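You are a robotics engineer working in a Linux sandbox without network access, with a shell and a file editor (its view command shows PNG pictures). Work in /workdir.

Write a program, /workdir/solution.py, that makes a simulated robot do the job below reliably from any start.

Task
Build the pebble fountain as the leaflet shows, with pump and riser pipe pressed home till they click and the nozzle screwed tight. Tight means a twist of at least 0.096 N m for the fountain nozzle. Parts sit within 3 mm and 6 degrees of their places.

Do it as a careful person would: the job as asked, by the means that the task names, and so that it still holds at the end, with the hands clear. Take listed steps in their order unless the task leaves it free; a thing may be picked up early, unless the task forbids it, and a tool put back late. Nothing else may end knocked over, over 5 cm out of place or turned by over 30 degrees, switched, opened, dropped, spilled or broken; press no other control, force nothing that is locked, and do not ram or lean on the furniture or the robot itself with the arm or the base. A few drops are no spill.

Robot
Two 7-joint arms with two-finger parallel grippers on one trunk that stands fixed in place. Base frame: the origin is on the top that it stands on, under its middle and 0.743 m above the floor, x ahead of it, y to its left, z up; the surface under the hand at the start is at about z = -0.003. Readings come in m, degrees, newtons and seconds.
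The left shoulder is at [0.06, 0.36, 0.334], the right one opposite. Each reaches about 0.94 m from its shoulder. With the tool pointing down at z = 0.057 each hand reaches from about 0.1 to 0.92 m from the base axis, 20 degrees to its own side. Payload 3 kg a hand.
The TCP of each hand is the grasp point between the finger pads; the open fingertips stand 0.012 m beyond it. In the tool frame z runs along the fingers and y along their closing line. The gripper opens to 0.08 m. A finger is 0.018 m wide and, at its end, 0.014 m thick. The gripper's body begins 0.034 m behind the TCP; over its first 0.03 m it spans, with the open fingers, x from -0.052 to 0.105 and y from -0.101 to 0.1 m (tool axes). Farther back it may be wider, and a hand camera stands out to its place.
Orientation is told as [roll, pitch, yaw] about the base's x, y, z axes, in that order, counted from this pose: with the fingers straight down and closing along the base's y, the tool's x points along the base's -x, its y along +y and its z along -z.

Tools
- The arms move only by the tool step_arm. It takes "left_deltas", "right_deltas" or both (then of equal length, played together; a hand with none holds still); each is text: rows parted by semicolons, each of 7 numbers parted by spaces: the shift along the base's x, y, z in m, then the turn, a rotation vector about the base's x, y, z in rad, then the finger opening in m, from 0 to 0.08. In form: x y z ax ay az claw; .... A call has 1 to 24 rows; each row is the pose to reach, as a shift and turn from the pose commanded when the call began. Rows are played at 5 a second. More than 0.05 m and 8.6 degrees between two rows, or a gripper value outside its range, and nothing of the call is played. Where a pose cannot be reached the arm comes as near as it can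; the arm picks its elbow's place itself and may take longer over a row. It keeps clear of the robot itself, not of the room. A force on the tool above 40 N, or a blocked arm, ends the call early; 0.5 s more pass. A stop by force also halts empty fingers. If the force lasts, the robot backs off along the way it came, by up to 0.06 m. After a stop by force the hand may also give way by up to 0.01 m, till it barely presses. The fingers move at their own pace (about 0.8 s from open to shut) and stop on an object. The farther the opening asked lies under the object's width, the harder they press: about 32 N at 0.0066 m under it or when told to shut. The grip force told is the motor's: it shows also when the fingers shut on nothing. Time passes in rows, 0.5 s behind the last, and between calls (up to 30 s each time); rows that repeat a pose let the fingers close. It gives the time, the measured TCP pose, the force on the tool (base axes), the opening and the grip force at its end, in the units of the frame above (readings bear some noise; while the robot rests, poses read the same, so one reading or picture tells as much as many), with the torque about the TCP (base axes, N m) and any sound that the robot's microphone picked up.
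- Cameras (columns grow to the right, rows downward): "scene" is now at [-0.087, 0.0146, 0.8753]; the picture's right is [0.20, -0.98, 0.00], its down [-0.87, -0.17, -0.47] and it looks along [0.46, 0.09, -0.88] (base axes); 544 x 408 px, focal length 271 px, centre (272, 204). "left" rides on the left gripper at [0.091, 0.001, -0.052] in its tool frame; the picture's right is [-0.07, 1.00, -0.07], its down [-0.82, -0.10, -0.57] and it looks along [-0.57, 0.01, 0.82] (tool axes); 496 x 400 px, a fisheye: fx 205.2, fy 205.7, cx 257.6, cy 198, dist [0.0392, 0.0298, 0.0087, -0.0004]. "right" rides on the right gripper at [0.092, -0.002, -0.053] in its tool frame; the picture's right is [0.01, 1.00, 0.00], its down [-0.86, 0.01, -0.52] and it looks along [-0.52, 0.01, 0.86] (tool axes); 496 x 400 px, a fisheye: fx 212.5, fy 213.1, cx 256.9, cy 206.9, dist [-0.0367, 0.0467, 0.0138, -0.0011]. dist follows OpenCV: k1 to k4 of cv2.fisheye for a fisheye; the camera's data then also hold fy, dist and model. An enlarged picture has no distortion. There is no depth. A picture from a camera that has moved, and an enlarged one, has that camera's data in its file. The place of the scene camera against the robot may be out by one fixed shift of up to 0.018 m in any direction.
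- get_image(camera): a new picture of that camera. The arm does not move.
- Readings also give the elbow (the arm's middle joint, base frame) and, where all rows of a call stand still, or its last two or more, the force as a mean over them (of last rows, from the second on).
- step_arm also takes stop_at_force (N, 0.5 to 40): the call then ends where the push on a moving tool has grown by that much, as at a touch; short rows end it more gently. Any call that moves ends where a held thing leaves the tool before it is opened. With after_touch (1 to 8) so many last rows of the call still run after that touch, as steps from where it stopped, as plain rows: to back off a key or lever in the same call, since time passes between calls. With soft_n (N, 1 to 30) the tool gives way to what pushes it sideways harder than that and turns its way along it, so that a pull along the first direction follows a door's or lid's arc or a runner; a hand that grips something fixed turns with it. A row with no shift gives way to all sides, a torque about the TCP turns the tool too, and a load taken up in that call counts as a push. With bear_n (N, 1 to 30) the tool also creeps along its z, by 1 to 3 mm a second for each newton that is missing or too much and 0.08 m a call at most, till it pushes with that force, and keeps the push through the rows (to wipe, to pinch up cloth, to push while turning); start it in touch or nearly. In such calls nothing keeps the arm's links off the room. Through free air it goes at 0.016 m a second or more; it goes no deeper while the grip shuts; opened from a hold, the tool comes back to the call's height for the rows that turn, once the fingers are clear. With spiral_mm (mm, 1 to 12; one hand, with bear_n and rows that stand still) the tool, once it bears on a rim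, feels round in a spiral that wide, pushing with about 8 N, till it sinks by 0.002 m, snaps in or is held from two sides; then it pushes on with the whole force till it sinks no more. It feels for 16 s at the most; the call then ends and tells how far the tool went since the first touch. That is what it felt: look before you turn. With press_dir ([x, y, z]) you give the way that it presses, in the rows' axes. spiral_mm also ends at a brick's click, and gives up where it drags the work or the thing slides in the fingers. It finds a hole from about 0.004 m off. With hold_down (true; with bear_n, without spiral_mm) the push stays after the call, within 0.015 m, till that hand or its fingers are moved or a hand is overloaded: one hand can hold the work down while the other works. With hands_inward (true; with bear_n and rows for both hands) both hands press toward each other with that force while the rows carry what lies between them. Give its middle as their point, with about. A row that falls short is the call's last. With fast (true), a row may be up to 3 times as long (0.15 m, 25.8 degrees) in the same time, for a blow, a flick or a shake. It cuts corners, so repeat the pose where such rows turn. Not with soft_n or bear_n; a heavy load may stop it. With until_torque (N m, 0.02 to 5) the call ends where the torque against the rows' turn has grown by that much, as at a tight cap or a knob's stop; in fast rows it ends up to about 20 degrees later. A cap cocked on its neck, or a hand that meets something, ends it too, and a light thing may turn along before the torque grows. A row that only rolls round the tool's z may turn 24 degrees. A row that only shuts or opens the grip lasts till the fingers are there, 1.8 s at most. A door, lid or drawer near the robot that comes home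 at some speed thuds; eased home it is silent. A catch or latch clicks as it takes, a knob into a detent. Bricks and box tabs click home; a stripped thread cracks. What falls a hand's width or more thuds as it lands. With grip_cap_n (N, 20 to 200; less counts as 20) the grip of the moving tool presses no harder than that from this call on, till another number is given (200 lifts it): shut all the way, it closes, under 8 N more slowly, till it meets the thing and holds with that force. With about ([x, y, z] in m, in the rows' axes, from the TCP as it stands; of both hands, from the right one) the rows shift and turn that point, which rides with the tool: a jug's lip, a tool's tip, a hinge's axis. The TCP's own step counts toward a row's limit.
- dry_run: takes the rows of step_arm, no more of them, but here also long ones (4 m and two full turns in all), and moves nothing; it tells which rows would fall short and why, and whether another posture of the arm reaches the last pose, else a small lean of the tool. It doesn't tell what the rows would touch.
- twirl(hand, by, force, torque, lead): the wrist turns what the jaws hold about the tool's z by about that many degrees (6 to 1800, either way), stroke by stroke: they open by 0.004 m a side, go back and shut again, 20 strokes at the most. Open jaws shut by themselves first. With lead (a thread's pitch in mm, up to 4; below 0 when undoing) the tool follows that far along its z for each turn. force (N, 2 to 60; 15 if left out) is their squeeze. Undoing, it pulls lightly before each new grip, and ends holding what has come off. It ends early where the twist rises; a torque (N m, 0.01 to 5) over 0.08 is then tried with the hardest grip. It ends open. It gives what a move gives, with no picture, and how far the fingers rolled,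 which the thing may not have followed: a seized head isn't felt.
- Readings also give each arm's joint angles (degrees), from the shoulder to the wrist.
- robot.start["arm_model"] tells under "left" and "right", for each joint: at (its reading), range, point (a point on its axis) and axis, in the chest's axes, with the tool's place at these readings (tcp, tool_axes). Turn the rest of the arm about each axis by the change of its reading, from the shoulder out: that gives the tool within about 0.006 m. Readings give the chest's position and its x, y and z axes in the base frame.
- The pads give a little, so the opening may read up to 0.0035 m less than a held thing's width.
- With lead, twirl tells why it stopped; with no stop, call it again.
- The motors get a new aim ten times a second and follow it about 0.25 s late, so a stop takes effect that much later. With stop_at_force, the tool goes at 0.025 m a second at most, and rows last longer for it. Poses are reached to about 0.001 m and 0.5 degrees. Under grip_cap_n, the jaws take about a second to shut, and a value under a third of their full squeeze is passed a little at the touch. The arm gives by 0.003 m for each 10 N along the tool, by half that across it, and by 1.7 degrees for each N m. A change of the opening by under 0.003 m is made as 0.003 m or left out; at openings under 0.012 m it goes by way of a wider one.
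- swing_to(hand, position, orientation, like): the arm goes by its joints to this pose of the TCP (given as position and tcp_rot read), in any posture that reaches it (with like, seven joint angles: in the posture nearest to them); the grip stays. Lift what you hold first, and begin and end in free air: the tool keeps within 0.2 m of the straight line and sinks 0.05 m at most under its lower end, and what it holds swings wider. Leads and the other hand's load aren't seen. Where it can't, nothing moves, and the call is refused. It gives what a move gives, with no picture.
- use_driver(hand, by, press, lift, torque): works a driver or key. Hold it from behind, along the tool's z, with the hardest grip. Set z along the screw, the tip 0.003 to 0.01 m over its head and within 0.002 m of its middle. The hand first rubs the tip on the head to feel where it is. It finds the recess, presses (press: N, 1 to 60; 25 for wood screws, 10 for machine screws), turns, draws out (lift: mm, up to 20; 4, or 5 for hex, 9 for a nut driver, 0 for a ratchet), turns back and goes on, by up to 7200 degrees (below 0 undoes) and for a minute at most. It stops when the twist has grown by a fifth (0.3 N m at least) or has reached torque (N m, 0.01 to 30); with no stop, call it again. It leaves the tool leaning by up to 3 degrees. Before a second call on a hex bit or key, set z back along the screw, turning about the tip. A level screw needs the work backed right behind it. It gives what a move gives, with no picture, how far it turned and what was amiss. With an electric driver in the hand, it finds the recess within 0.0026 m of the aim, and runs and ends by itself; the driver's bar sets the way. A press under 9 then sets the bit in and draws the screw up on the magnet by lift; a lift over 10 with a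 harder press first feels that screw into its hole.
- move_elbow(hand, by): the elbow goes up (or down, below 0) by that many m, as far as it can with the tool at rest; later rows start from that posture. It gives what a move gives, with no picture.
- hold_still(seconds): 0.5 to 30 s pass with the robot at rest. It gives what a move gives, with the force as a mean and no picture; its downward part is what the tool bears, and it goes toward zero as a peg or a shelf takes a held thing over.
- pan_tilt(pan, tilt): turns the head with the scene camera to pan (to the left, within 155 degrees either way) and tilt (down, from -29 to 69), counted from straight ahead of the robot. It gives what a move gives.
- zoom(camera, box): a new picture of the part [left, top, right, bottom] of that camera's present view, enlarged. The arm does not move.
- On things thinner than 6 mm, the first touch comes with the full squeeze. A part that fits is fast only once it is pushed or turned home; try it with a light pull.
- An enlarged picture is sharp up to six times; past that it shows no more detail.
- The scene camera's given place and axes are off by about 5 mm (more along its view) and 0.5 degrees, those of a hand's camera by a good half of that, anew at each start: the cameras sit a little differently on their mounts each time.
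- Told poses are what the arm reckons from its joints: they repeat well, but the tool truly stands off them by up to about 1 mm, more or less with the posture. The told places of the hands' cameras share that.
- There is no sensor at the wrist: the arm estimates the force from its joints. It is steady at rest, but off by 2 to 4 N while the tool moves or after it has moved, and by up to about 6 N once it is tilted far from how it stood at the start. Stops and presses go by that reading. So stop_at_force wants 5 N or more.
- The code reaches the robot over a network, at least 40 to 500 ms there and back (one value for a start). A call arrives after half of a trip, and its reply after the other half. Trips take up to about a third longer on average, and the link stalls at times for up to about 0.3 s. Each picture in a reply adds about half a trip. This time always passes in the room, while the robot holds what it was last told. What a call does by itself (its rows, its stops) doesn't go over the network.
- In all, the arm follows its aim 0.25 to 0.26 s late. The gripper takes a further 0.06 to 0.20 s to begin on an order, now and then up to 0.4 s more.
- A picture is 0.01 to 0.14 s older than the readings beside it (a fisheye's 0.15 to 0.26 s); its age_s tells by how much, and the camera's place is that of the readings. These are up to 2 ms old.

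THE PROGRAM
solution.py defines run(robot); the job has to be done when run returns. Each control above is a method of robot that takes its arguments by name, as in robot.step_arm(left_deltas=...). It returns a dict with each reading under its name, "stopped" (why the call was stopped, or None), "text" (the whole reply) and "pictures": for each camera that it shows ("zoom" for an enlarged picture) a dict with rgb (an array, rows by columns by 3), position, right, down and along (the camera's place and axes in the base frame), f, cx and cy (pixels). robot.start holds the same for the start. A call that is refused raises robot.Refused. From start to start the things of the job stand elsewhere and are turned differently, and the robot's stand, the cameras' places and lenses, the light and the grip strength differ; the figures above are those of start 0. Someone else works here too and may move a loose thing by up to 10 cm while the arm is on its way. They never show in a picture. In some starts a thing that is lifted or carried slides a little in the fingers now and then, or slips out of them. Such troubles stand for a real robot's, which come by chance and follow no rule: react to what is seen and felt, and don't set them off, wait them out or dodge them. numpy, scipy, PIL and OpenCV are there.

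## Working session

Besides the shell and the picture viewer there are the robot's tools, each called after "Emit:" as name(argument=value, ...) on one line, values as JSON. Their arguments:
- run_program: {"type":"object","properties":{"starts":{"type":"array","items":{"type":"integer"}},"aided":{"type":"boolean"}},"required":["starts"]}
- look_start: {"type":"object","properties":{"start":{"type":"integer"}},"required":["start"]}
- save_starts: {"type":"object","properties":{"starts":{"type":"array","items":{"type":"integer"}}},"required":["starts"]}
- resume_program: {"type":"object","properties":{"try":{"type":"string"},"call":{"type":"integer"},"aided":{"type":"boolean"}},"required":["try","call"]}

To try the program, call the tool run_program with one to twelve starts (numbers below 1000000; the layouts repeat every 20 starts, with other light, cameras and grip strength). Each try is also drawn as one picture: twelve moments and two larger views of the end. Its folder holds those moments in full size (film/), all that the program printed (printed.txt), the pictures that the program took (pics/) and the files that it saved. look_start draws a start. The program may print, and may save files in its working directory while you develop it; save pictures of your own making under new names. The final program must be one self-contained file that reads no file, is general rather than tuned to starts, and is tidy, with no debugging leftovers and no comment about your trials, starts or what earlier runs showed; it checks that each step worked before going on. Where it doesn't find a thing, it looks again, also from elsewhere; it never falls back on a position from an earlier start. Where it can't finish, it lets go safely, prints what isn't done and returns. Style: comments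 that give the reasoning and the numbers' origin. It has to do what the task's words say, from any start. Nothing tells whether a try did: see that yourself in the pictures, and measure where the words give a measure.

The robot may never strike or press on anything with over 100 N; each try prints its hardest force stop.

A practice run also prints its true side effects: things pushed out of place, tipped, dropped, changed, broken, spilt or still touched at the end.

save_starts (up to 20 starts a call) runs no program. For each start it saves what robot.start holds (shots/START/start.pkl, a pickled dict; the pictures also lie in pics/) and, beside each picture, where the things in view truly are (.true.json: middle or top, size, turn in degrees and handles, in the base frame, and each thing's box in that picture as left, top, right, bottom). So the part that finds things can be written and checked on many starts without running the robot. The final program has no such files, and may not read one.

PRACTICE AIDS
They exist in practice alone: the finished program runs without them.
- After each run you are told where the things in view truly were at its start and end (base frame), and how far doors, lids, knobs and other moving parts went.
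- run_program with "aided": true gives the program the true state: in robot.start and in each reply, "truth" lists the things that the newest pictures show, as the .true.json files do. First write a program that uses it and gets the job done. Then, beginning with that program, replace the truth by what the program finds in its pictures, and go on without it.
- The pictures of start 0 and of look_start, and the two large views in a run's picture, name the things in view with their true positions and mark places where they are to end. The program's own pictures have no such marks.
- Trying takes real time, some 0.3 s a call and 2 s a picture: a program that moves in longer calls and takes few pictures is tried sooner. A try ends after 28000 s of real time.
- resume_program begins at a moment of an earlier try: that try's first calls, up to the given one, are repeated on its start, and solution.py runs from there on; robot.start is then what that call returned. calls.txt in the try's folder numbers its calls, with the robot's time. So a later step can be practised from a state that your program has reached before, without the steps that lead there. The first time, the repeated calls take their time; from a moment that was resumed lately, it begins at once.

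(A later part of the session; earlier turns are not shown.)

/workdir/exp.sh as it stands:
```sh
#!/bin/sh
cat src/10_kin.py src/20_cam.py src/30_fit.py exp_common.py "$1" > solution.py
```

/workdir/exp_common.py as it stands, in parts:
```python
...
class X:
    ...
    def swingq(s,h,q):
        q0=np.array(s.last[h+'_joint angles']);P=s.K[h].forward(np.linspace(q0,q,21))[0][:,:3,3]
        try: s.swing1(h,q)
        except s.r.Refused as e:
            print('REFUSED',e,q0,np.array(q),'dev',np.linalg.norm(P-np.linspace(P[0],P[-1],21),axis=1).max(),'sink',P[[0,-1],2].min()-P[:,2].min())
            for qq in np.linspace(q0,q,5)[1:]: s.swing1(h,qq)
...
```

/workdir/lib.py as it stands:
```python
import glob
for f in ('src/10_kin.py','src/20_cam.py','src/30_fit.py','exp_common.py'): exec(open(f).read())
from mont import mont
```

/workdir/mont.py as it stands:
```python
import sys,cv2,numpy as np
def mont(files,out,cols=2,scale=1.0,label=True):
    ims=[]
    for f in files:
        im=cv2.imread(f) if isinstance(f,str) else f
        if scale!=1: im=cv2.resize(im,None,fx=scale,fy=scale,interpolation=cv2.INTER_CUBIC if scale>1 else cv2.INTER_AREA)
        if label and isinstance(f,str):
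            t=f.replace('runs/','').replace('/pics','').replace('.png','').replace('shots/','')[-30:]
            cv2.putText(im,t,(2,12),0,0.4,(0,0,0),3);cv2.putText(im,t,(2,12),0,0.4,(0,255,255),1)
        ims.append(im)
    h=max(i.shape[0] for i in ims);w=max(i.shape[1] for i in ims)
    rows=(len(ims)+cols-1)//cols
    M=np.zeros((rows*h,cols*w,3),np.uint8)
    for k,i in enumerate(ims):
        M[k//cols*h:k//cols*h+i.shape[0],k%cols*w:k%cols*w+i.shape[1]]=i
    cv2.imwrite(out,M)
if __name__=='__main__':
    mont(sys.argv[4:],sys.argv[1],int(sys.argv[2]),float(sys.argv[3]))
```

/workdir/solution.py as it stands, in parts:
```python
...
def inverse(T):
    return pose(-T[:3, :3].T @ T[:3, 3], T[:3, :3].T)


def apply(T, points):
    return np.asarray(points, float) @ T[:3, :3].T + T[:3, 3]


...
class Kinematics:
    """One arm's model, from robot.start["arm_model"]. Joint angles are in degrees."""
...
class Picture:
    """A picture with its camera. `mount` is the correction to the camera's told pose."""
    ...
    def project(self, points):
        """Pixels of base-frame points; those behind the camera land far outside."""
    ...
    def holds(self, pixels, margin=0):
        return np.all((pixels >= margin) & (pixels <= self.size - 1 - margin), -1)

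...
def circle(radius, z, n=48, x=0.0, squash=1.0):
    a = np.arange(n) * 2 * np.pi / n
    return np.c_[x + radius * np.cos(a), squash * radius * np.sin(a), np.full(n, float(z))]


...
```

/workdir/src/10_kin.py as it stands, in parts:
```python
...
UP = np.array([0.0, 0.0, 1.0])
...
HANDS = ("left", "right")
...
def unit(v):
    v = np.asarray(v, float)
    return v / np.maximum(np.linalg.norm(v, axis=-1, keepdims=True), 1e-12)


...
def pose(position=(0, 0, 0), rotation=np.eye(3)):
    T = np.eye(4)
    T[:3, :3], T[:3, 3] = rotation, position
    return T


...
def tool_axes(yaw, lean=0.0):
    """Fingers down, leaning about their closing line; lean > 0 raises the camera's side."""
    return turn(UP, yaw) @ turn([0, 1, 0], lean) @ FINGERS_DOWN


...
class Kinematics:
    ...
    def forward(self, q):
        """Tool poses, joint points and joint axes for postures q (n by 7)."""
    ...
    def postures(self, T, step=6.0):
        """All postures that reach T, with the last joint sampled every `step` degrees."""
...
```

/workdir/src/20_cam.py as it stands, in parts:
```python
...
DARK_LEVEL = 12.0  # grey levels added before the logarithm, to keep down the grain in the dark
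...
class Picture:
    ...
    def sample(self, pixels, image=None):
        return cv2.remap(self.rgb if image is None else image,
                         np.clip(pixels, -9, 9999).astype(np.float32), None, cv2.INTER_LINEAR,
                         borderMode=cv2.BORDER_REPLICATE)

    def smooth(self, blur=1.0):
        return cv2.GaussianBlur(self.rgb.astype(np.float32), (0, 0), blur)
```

View /workdir/tmp/b.png

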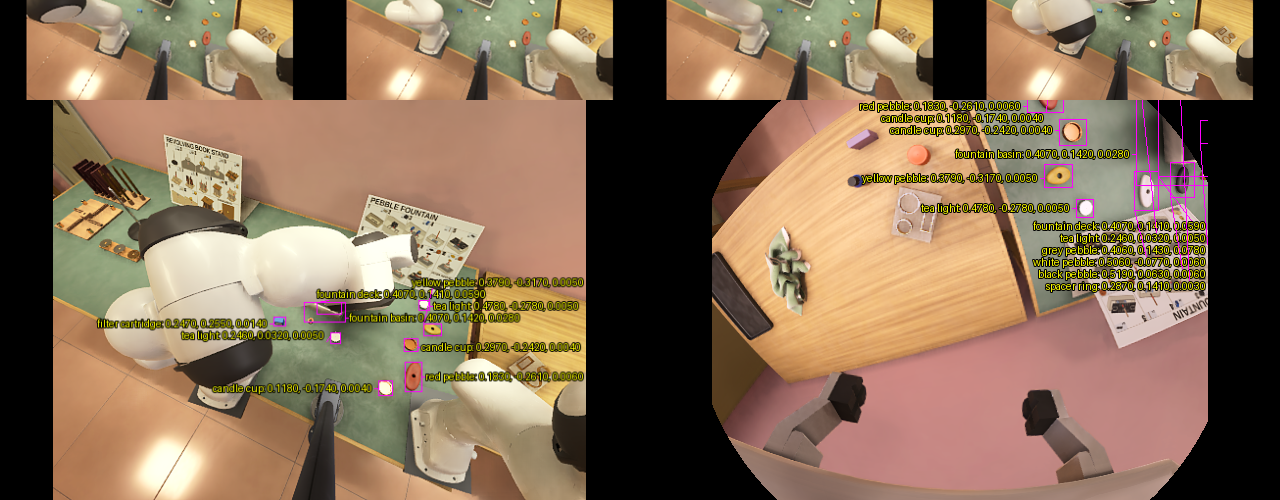

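```bash
cd /workdir && cat > t5.py <<'EOF'
exec(open('lib.py').read())
S=pickle.load(open('runs/007_start20/survey.pkl','rb'))
st=pickle.load(open('tmp/start20.pkl','rb'))
k=Kinematics(st,'left');np.set_printoptions(precision=3);print(k.at,k.low,k.high);print(k.points);print(k.axes)
print(apply(inverse(k.tool),k.points[5:]))
L=S['hand']+[l[1] for r in('010','015','016') for l in pickle.load(open(f'runs/{r}_start20/log.pkl','rb')) if 'dist' in l[1]]
ims=[]
for d in L:
    p=Picture(d);im=p.rgb[:,:,::-1].copy();u=p.project([[0,0,z] for z in np.arange(0,.9,.05)])
    print(p.eye,p.holds(u).sum())
    for v in u[p.holds(u)]:cv2.circle(im,tuple(v.astype(int)),2,(255,0,255),-1)
    if len(ims)<6 or p.holds(u).sum()>3: ims.append(im)
mont(ims[:8],'tmp/b.png',4,.9)
EOF
python3 t5.py; sed -n '/^def run/,$p' runs/007_start20/solution.py
```

```text
[ 18.7    6.24   6.82 122.68  -0.93  51.15  26.17] [-164.  -99. -164.    6. -164.  -33. -209.] [164.  99. 164. 174. 164. 179. 119.]
[[0.06  0.36  0.334]
 [0.06  0.36  0.334]
 [0.093 0.349 0.648]
 [0.167 0.314 0.639]
 [0.482 0.161 0.462]
 [0.482 0.161 0.462]
 [0.561 0.122 0.355]]
[[ 0.     0.    -1.   ]
 [ 0.321  0.947  0.   ]
 [-0.103  0.035 -0.994]
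 [ 0.43   0.903 -0.013]
 [-0.699  0.342  0.628]
 [ 0.439  0.898 -0.   ]
 [ 0.     0.     1.   ]]
[[ 0.079  0.039 -0.207]
 [-0.    -0.    -0.1  ]]
[0.286 0.512 0.533] 0
[0.479 0.496 0.493] 0
[0.478 0.171 0.493] 0
[ 0.283 -0.516  0.532] 0
[ 0.478 -0.5    0.493] 0
[ 0.48  -0.176  0.492] 1
[ 0.131 -0.117  0.111] 1
[0.511 0.512 0.25 ] 0
[0.316 0.138 0.287] 0
[0.269 0.479 0.158] 0
[0.406 0.169 0.335] 3
[0.407 0.168 0.226] 1
[0.399 0.129 0.325] 3
[ 0.339 -0.13   0.154] 0
[0.705 0.265 0.154] 0
def run(robot):
    K={h:Kinematics(robot.start,h) for h in HANDS}
    rows={}
    for h in HANDS:
        p=robot.start[h+'_position']
        rows[h+'_deltas']=';'.join('%.4f 0 %.4f 0 0 0 0.08'%(min(0,.5-p[0])*j/6,(.42-p[2])*j/6) for j in range(1,7))
    r=robot.step_arm(**rows)
    def swing(h,q):
        T=K[h].forward(q)[0][0]
        r=robot.swing_to(hand=h,position=T[:3,3].tolist(),orientation=Rotation.from_matrix(T[:3,:3]@FINGERS_DOWN).as_euler('xyz',degrees=True).tolist(),like=[float(v) for v in q])
        return r
    for h in HANDS: r=swing(h,[-35,-35,0,130,0,85,0])
    robot.pan_tilt(pan=0,tilt=66)
    D={'scene':robot.get_image(camera='scene')['pictures']['scene'],'tiles':[],'hand':[]}
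    pic=Picture(D['scene'])
    for x in (.17,.62):
        for y in (-.6,-.2,.2,.6):
            uv=pic.project([[x+a*.24,y+b*.22,0] for a in(-1,1) for b in(-1,1)])
            box=np.r_[np.clip(uv.min(0),0,pic.size),np.clip(uv.max(0),0,pic.size)].round().astype(int).tolist()
            D['tiles'].append(robot.zoom(camera='scene',box=box)['pictures']['zoom'])
    for h,s in zip(HANDS,(1,-1)):
        D['hand'].append(robot.get_image(camera=h)['pictures'][h])
        for p,yaw in (([.55,.52*s,.42],15*s),([.55,.15*s,.42],-20*s)):
            q=K[h].postures(pose(p,tool_axes(yaw,15))); q=q[np.argmin(abs(q[:,2])+abs(q[:,4]))]
            swing(h,q); D['hand'].append(robot.get_image(camera=h)['pictures'][h])
        swing(h,[-35,-35,0,130,0,85,0])
    pickle.dump(D,open('survey.pkl','wb'))
```

View /workdir/tmp/b.png

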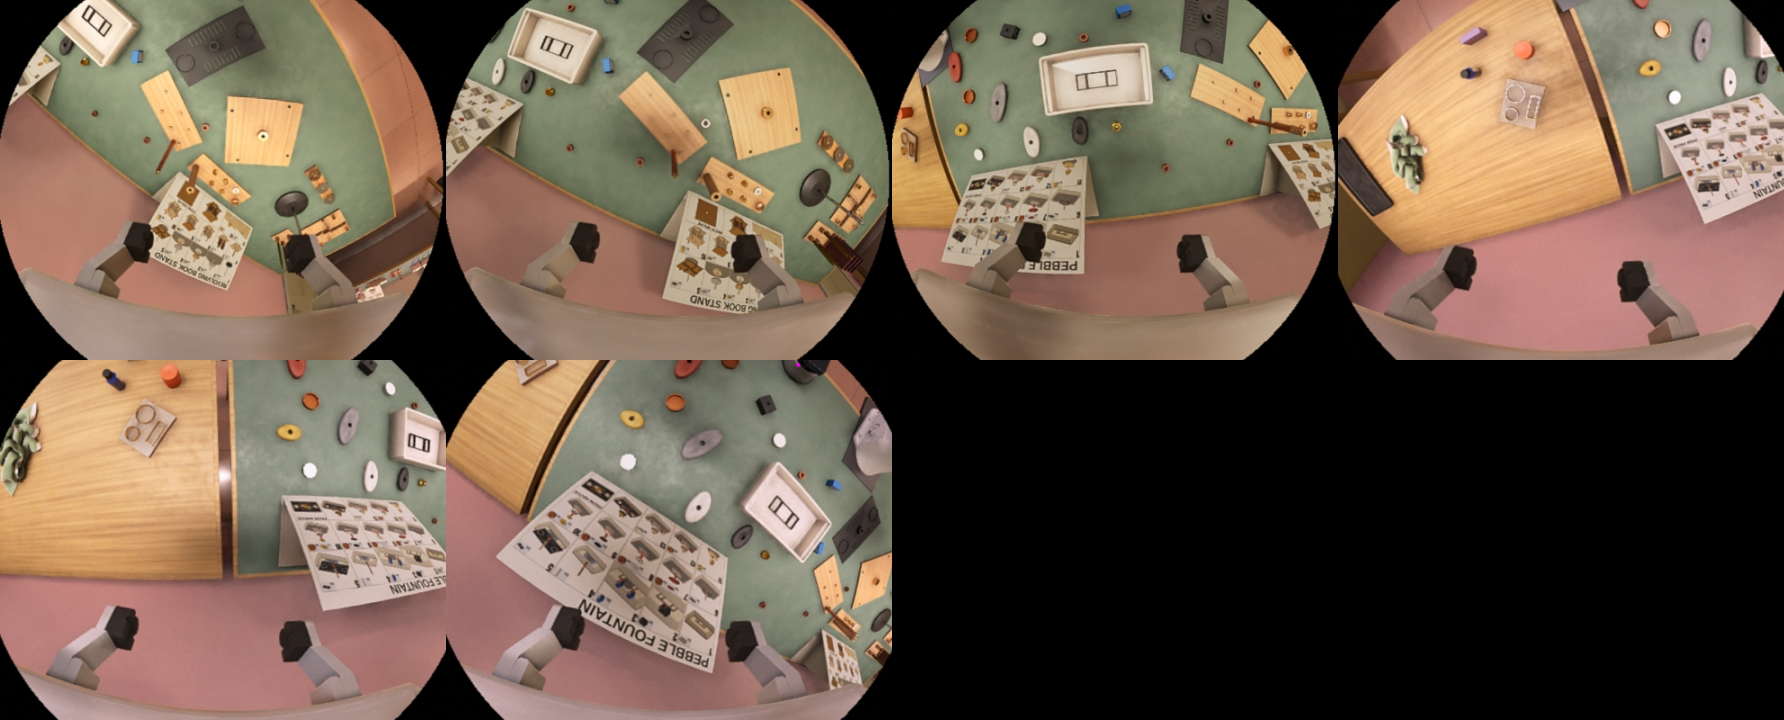

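```bash
cd /workdir && cat > e3.py <<'EOF'
def run(robot):
    x=X(robot);K=x.K
    rows={}
    for h in HANDS:
        p=robot.start[h+'_position']
        rows[h+'_deltas']=';'.join('%.4f 0 %.4f 0 0 0 0.08'%(min(0,.5-p[0])*j/6,(.42-p[2])*j/6) for j in range(1,7))
    x.last=robot.step_arm(**rows)
    PARK=[-35,-35,0,130,0,85,0]
    for h in HANDS: x.swingq(h,PARK);print(x.last[h+'_position'],x.last[h+'_tcp_rot'],K[h].low,K[h].high)
    D=[]
    for h,s in zip(HANDS,(1,-1)):
        for p,yaw,lean in (([.33,.6*s,.42],70*s,32),([.58,.22*s,.42],-70*s,32),([.35,.3*s,.42],-125*s,-15),([.3,.6*s,.3],-125*s,0)):
            q=K[h].postures(pose(p,tool_axes(yaw,lean)))
            if not len(q): print('none');continue
            q=q[np.argmin(abs(q[:,2])+abs(q[:,4]))];print(q)
            x.swingq(h,q); D.append((robot.get_image(camera=h)['pictures'][h],{g:x.last[g+'_joint angles'] for g in HANDS}))
        x.swingq(h,PARK)
    pickle.dump(D,open('survey.pkl','wb'))
EOF
./exp.sh e3.py
```

```text
(no output)
```

Emit:
run_program(starts=[20], aided=true)

```text
start 20: the program ran to its end; ended at 45 s after 21 calls; force stops 0; side effects: none; picture: runs/026_start20/film.png
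truly, at the start (base frame, m): fountain basin middle [0.407, 0.142, 0.028], turned -100.0 degrees; filter cartridge middle [0.433, 0.315, 0.014], turned -65.0 degrees; filter cartridge middle [0.247, 0.255, 0.014], turned 7.0 degrees; fountain deck middle [0.295, 0.474, 0.007], turned -22.0 degrees; candle cup middle [0.118, -0.174, 0.004], turned -132.0 degrees; tea light middle [0.478, -0.278, 0.005], turned -15.0 degrees; candle cup middle [0.297, -0.242, 0.004], turned 72.0 degrees; tea light middle [0.246, 0.032, 0.005], turned 12.0 degrees; grey pebble middle [0.361, -0.14, 0.006], turned 149.0 degrees; spacer ring middle [0.495, 0.598, 0.003], turned -51.0 degrees; red pebble middle [0.183, -0.261, 0.006], turned -8.0 degrees; spacer ring middle [0.652, 0.47, 0.003], turned 73.0 degrees; white pebble middle [0.506, -0.077, 0.006], turned 171.0 degrees; spacer ring middle [0.679, 0.259, 0.003], turned 88.0 degrees; black pebble middle [0.519, 0.063, 0.006], turned -14.0 degrees; spacer ring middle [0.287, 0.141, 0.003], turned -160.0 degrees
truly, at the end (base frame, m): fountain basin middle [0.407, 0.142, 0.028], turned -100.0 degrees; filter cartridge middle [0.433, 0.315, 0.014], turned -65.0 degrees; filter cartridge middle [0.247, 0.255, 0.014], turned 7.0 degrees; fountain deck middle [0.295, 0.474, 0.007], turned -22.0 degrees; candle cup middle [0.118, -0.174, 0.004], turned -132.0 degrees; tea light middle [0.478, -0.278, 0.005], turned -15.0 degrees; candle cup middle [0.297, -0.242, 0.004], turned 72.0 degrees; tea light middle [0.246, 0.032, 0.005], turned 12.0 degrees; grey pebble middle [0.361, -0.14, 0.006], turned 149.0 degrees; spacer ring middle [0.495, 0.598, 0.003], turned -51.0 degrees; red pebble middle [0.183, -0.261, 0.006], turned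 -8.0 degrees; spacer ring middle [0.652, 0.47, 0.003], turned 73.0 degrees; white pebble middle [0.506, -0.077, 0.006], turned 171.0 degrees; spacer ring middle [0.679, 0.259, 0.003], turned 88.0 degrees; black pebble middle [0.519, 0.063, 0.006], turned -14.0 degrees; spacer ring middle [0.287, 0.141, 0.003], turned -160.0 degrees
[0.3581, 0.5688, 0.4821] [-0.1, -0.1, 34.9] [-164.  -99. -164.    6. -164.  -33. -209.] [164.  99. 164. 174. 164. 179. 119.]
[0.3574, -0.5691, 0.4819] [0.0, 0.0, -35.3] [-164.  -99. -164.    6. -164.  -33. -209.] [164.  99. 164. 174. 164. 179. 119.]
[-45.12 -16.07  -3.15 121.34  10.97 104.48  22.  ]
[ 12.31   9.83  13.04  92.91 -24.41 100.75 -44.  ]
[   5.56  -43.74   -1.88  143.99   11.56   87.56 -122.  ]
[ -45.    -36.      0.01  157.63   -0.     58.38 -170.  ]
[-45.02 -16.04  -3.27 121.3   10.94 104.48  22.  ]
[ 12.17   9.83  13.17  92.93 -24.43 100.75 -44.  ]
[   5.59  -43.75   -1.94  143.99   11.53   87.57 -122.  ]
[ -44.98  -36.     -0.05  157.62   -0.03   58.37 -170.  ]
```

```bash
cd /workdir && cat > t5.py <<'EOF'
exec(open('lib.py').read())
D=pickle.load(open('runs/026_start20/survey.pkl','rb'))
st=pickle.load(open('tmp/start20.pkl','rb'))
K={h:Kinematics(st,h) for h in HANDS}
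def balls(k,q):
    T,p,a=k.forward(q);p=p[0];a=a[0];s=k.shoulder;B=[]
    B+=[(s*[1,1,0]+o,r) for o,r in(([-.005,0,.02],.085),([-.07,0,.03],.1),([0,0,.09],.07),([0,0,.15],.065),([0,0,.21],.065),([0,0,.27],.075))]
    B+=[(s+d*a[1],.068) for d in(-.06,0,.06)]+[(s+(p[2]-s)*t,.067) for t in(.25,.45,.65,.85)]
    B+=[(p[3]+d*a[3],.062) for d in(-.05,0,.05)]
    f=a[4]*np.sign(a[4]@(p[3]-p[4]))
    B+=[(p[4]+f*t,.062) for t in(.2,.26,.32)]+[(p[4]+f*t+d*a[5],.05) for t in(0,.07,.14) for d in(-.075,.075)]+[(p[4],.055)]
    B+=[(p[6]-T[0,:3,2]*t,.05) for t in(.02,.07,.12)]
    return B
ims=[]
for d,q in D:
    p=Picture(d);im=cv2.resize(p.rgb[:,:,::-1],None,fx=1,fy=1);u=p.project([[0,0,z] for z in np.arange(0,.9,.05)]+[[-.1,0,z] for z in np.arange(0,.9,.05)])
    for v in u[p.holds(u)]:cv2.circle(im,tuple(v.astype(int)),2,(255,0,255),-1)
    for h in HANDS:
        for c,r in balls(K[h],q[h]):
            if np.linalg.norm(c-p.eye)<.25:continue
            v=unit(c-p.eye);e=unit(np.cross(v,UP));t=np.arange(24)*np.pi/12
            u=p.project(c+r*(np.outer(np.cos(t),e)+np.outer(np.sin(t),np.cross(v,e))))
            if p.holds(u).any():cv2.polylines(im,[u.astype(np.int32)],True,(255,0,0),1)
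    ims.append(im[::-1,::-1])
mont(ims,'tmp/b.png',4,1)
EOF
python3 t5.py
```

```text
(no output)
```

View /workdir/tmp/b.png

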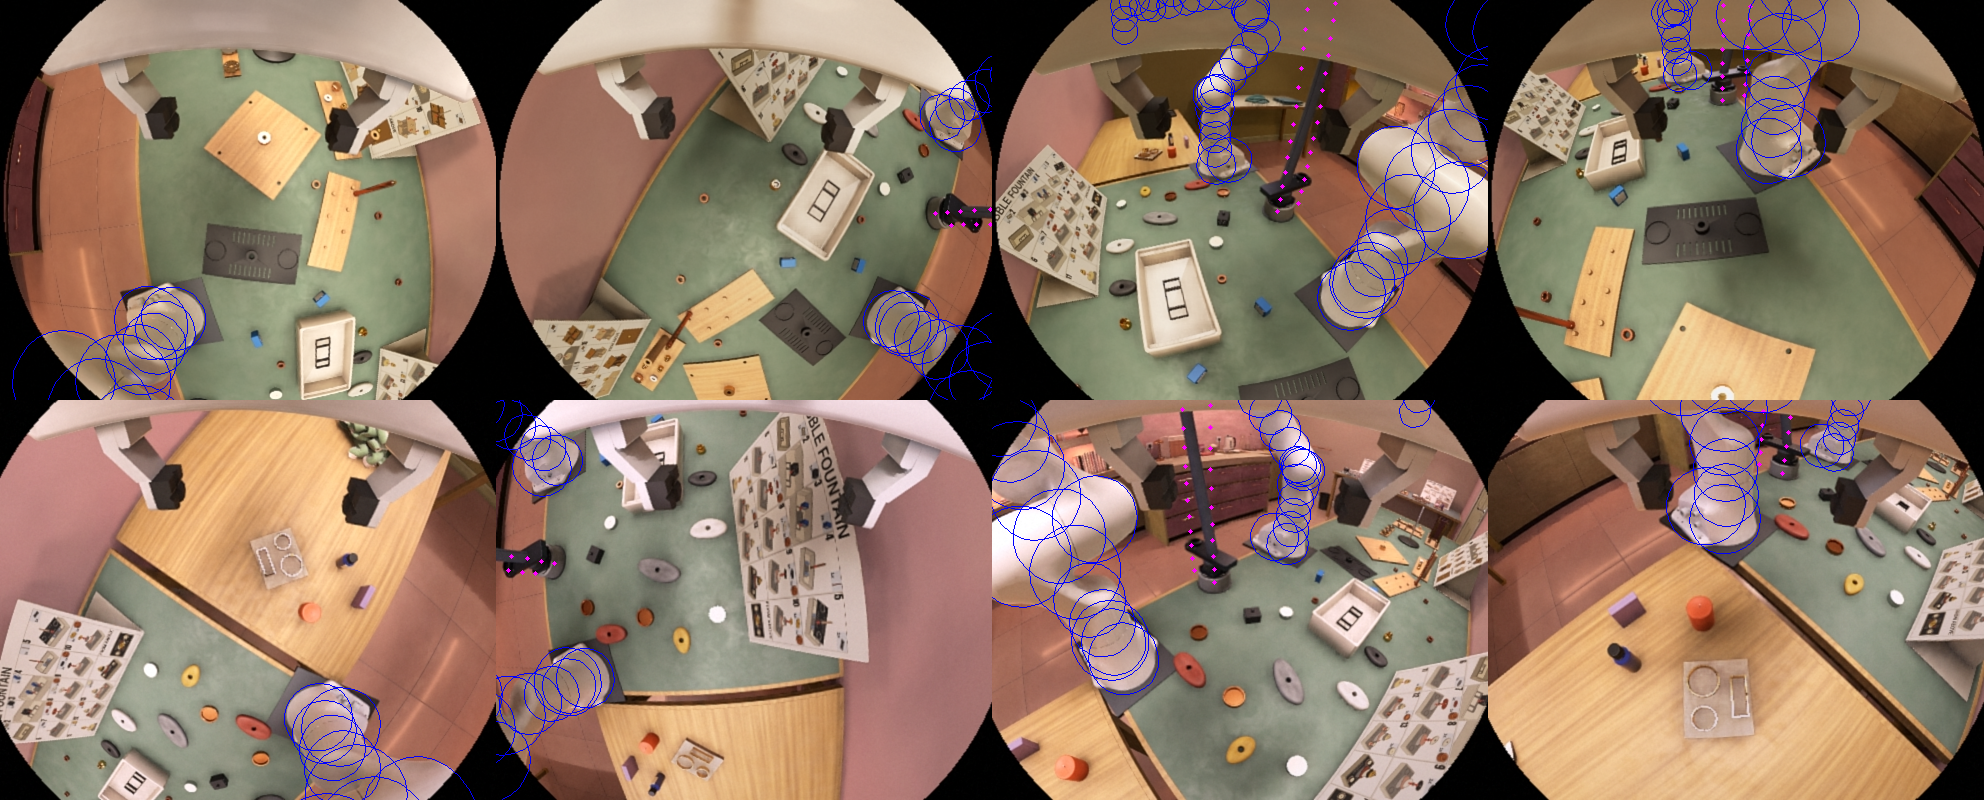

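```bash
cd /workdir
cat > t5.py <<'EOF'
exec(open('lib.py').read())
ims=[]
def chroma(p):
    L=np.log(p.smooth(1.0)+DARK_LEVEL);return np.dstack([L[...,1]-L[...,0],L[...,1]-L[...,2]])
for s in range(20,32):
    S=pickle.load(open(f'runs/007_start{s}/survey.pkl','rb'))
    out=[]
    for d in (S['scene'],S['hand'][2],S['hand'][5]):
        p=Picture(d);C=chroma(p)
        G=np.stack(np.meshgrid(np.arange(.2,.55,.01),np.arange(-.25,.3,.01),[0.]),-1)[:,:,0];u=p.project(G)
        c=p.sample(u,C)[p.holds(u,20)];ref=c[np.argmax(cKDTree(c).query_ball_point(c,.04,return_length=True))];out.append(ref)
        D=np.linalg.norm((C-ref)/[.075,.11],axis=2)
        im=p.rgb[:,:,::-1].copy();im[D<1.3]=(0,120,255);im[D<1]=(255,0,255)
        if s in(23,25,27,28,30,31) and d is not S['hand'][5 if s%2 else 2]:ims.append(im)
    print(s,*out)
mont(ims,'tmp/b.png',4,.85)
EOF
python3 t5.py
```

```text
20 [0.07 0.24] [0.04 0.21] [0.02 0.11]
21 [0.13 0.25] [0.04 0.23] [0.08 0.31]
22 [0.08 0.16] [0.03 0.14] [0.   0.12]
23 [0.02 0.18] [0.02 0.16] [0.12 0.17]
24 [0.07 0.17] [0.04 0.12] [0.1  0.14]
25 [0.03 0.11] [-0.04  0.11] [0.04 0.09]
26 [0.06 0.25] [0.05 0.25] [0.09 0.31]
27 [-0.06  0.16] [0.03 0.15] [-0.02  0.19]
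28 [0.04 0.09] [0.12 0.19] [0.1 0.2]
29 [0.08 0.15] [0.15 0.18] [0.12 0.22]
30 [0.07 0.05] [0.08 0.11] [0.13 0.15]
31 [0.11 0.03] [0.16 0.07] [-0.12  0.31]
```

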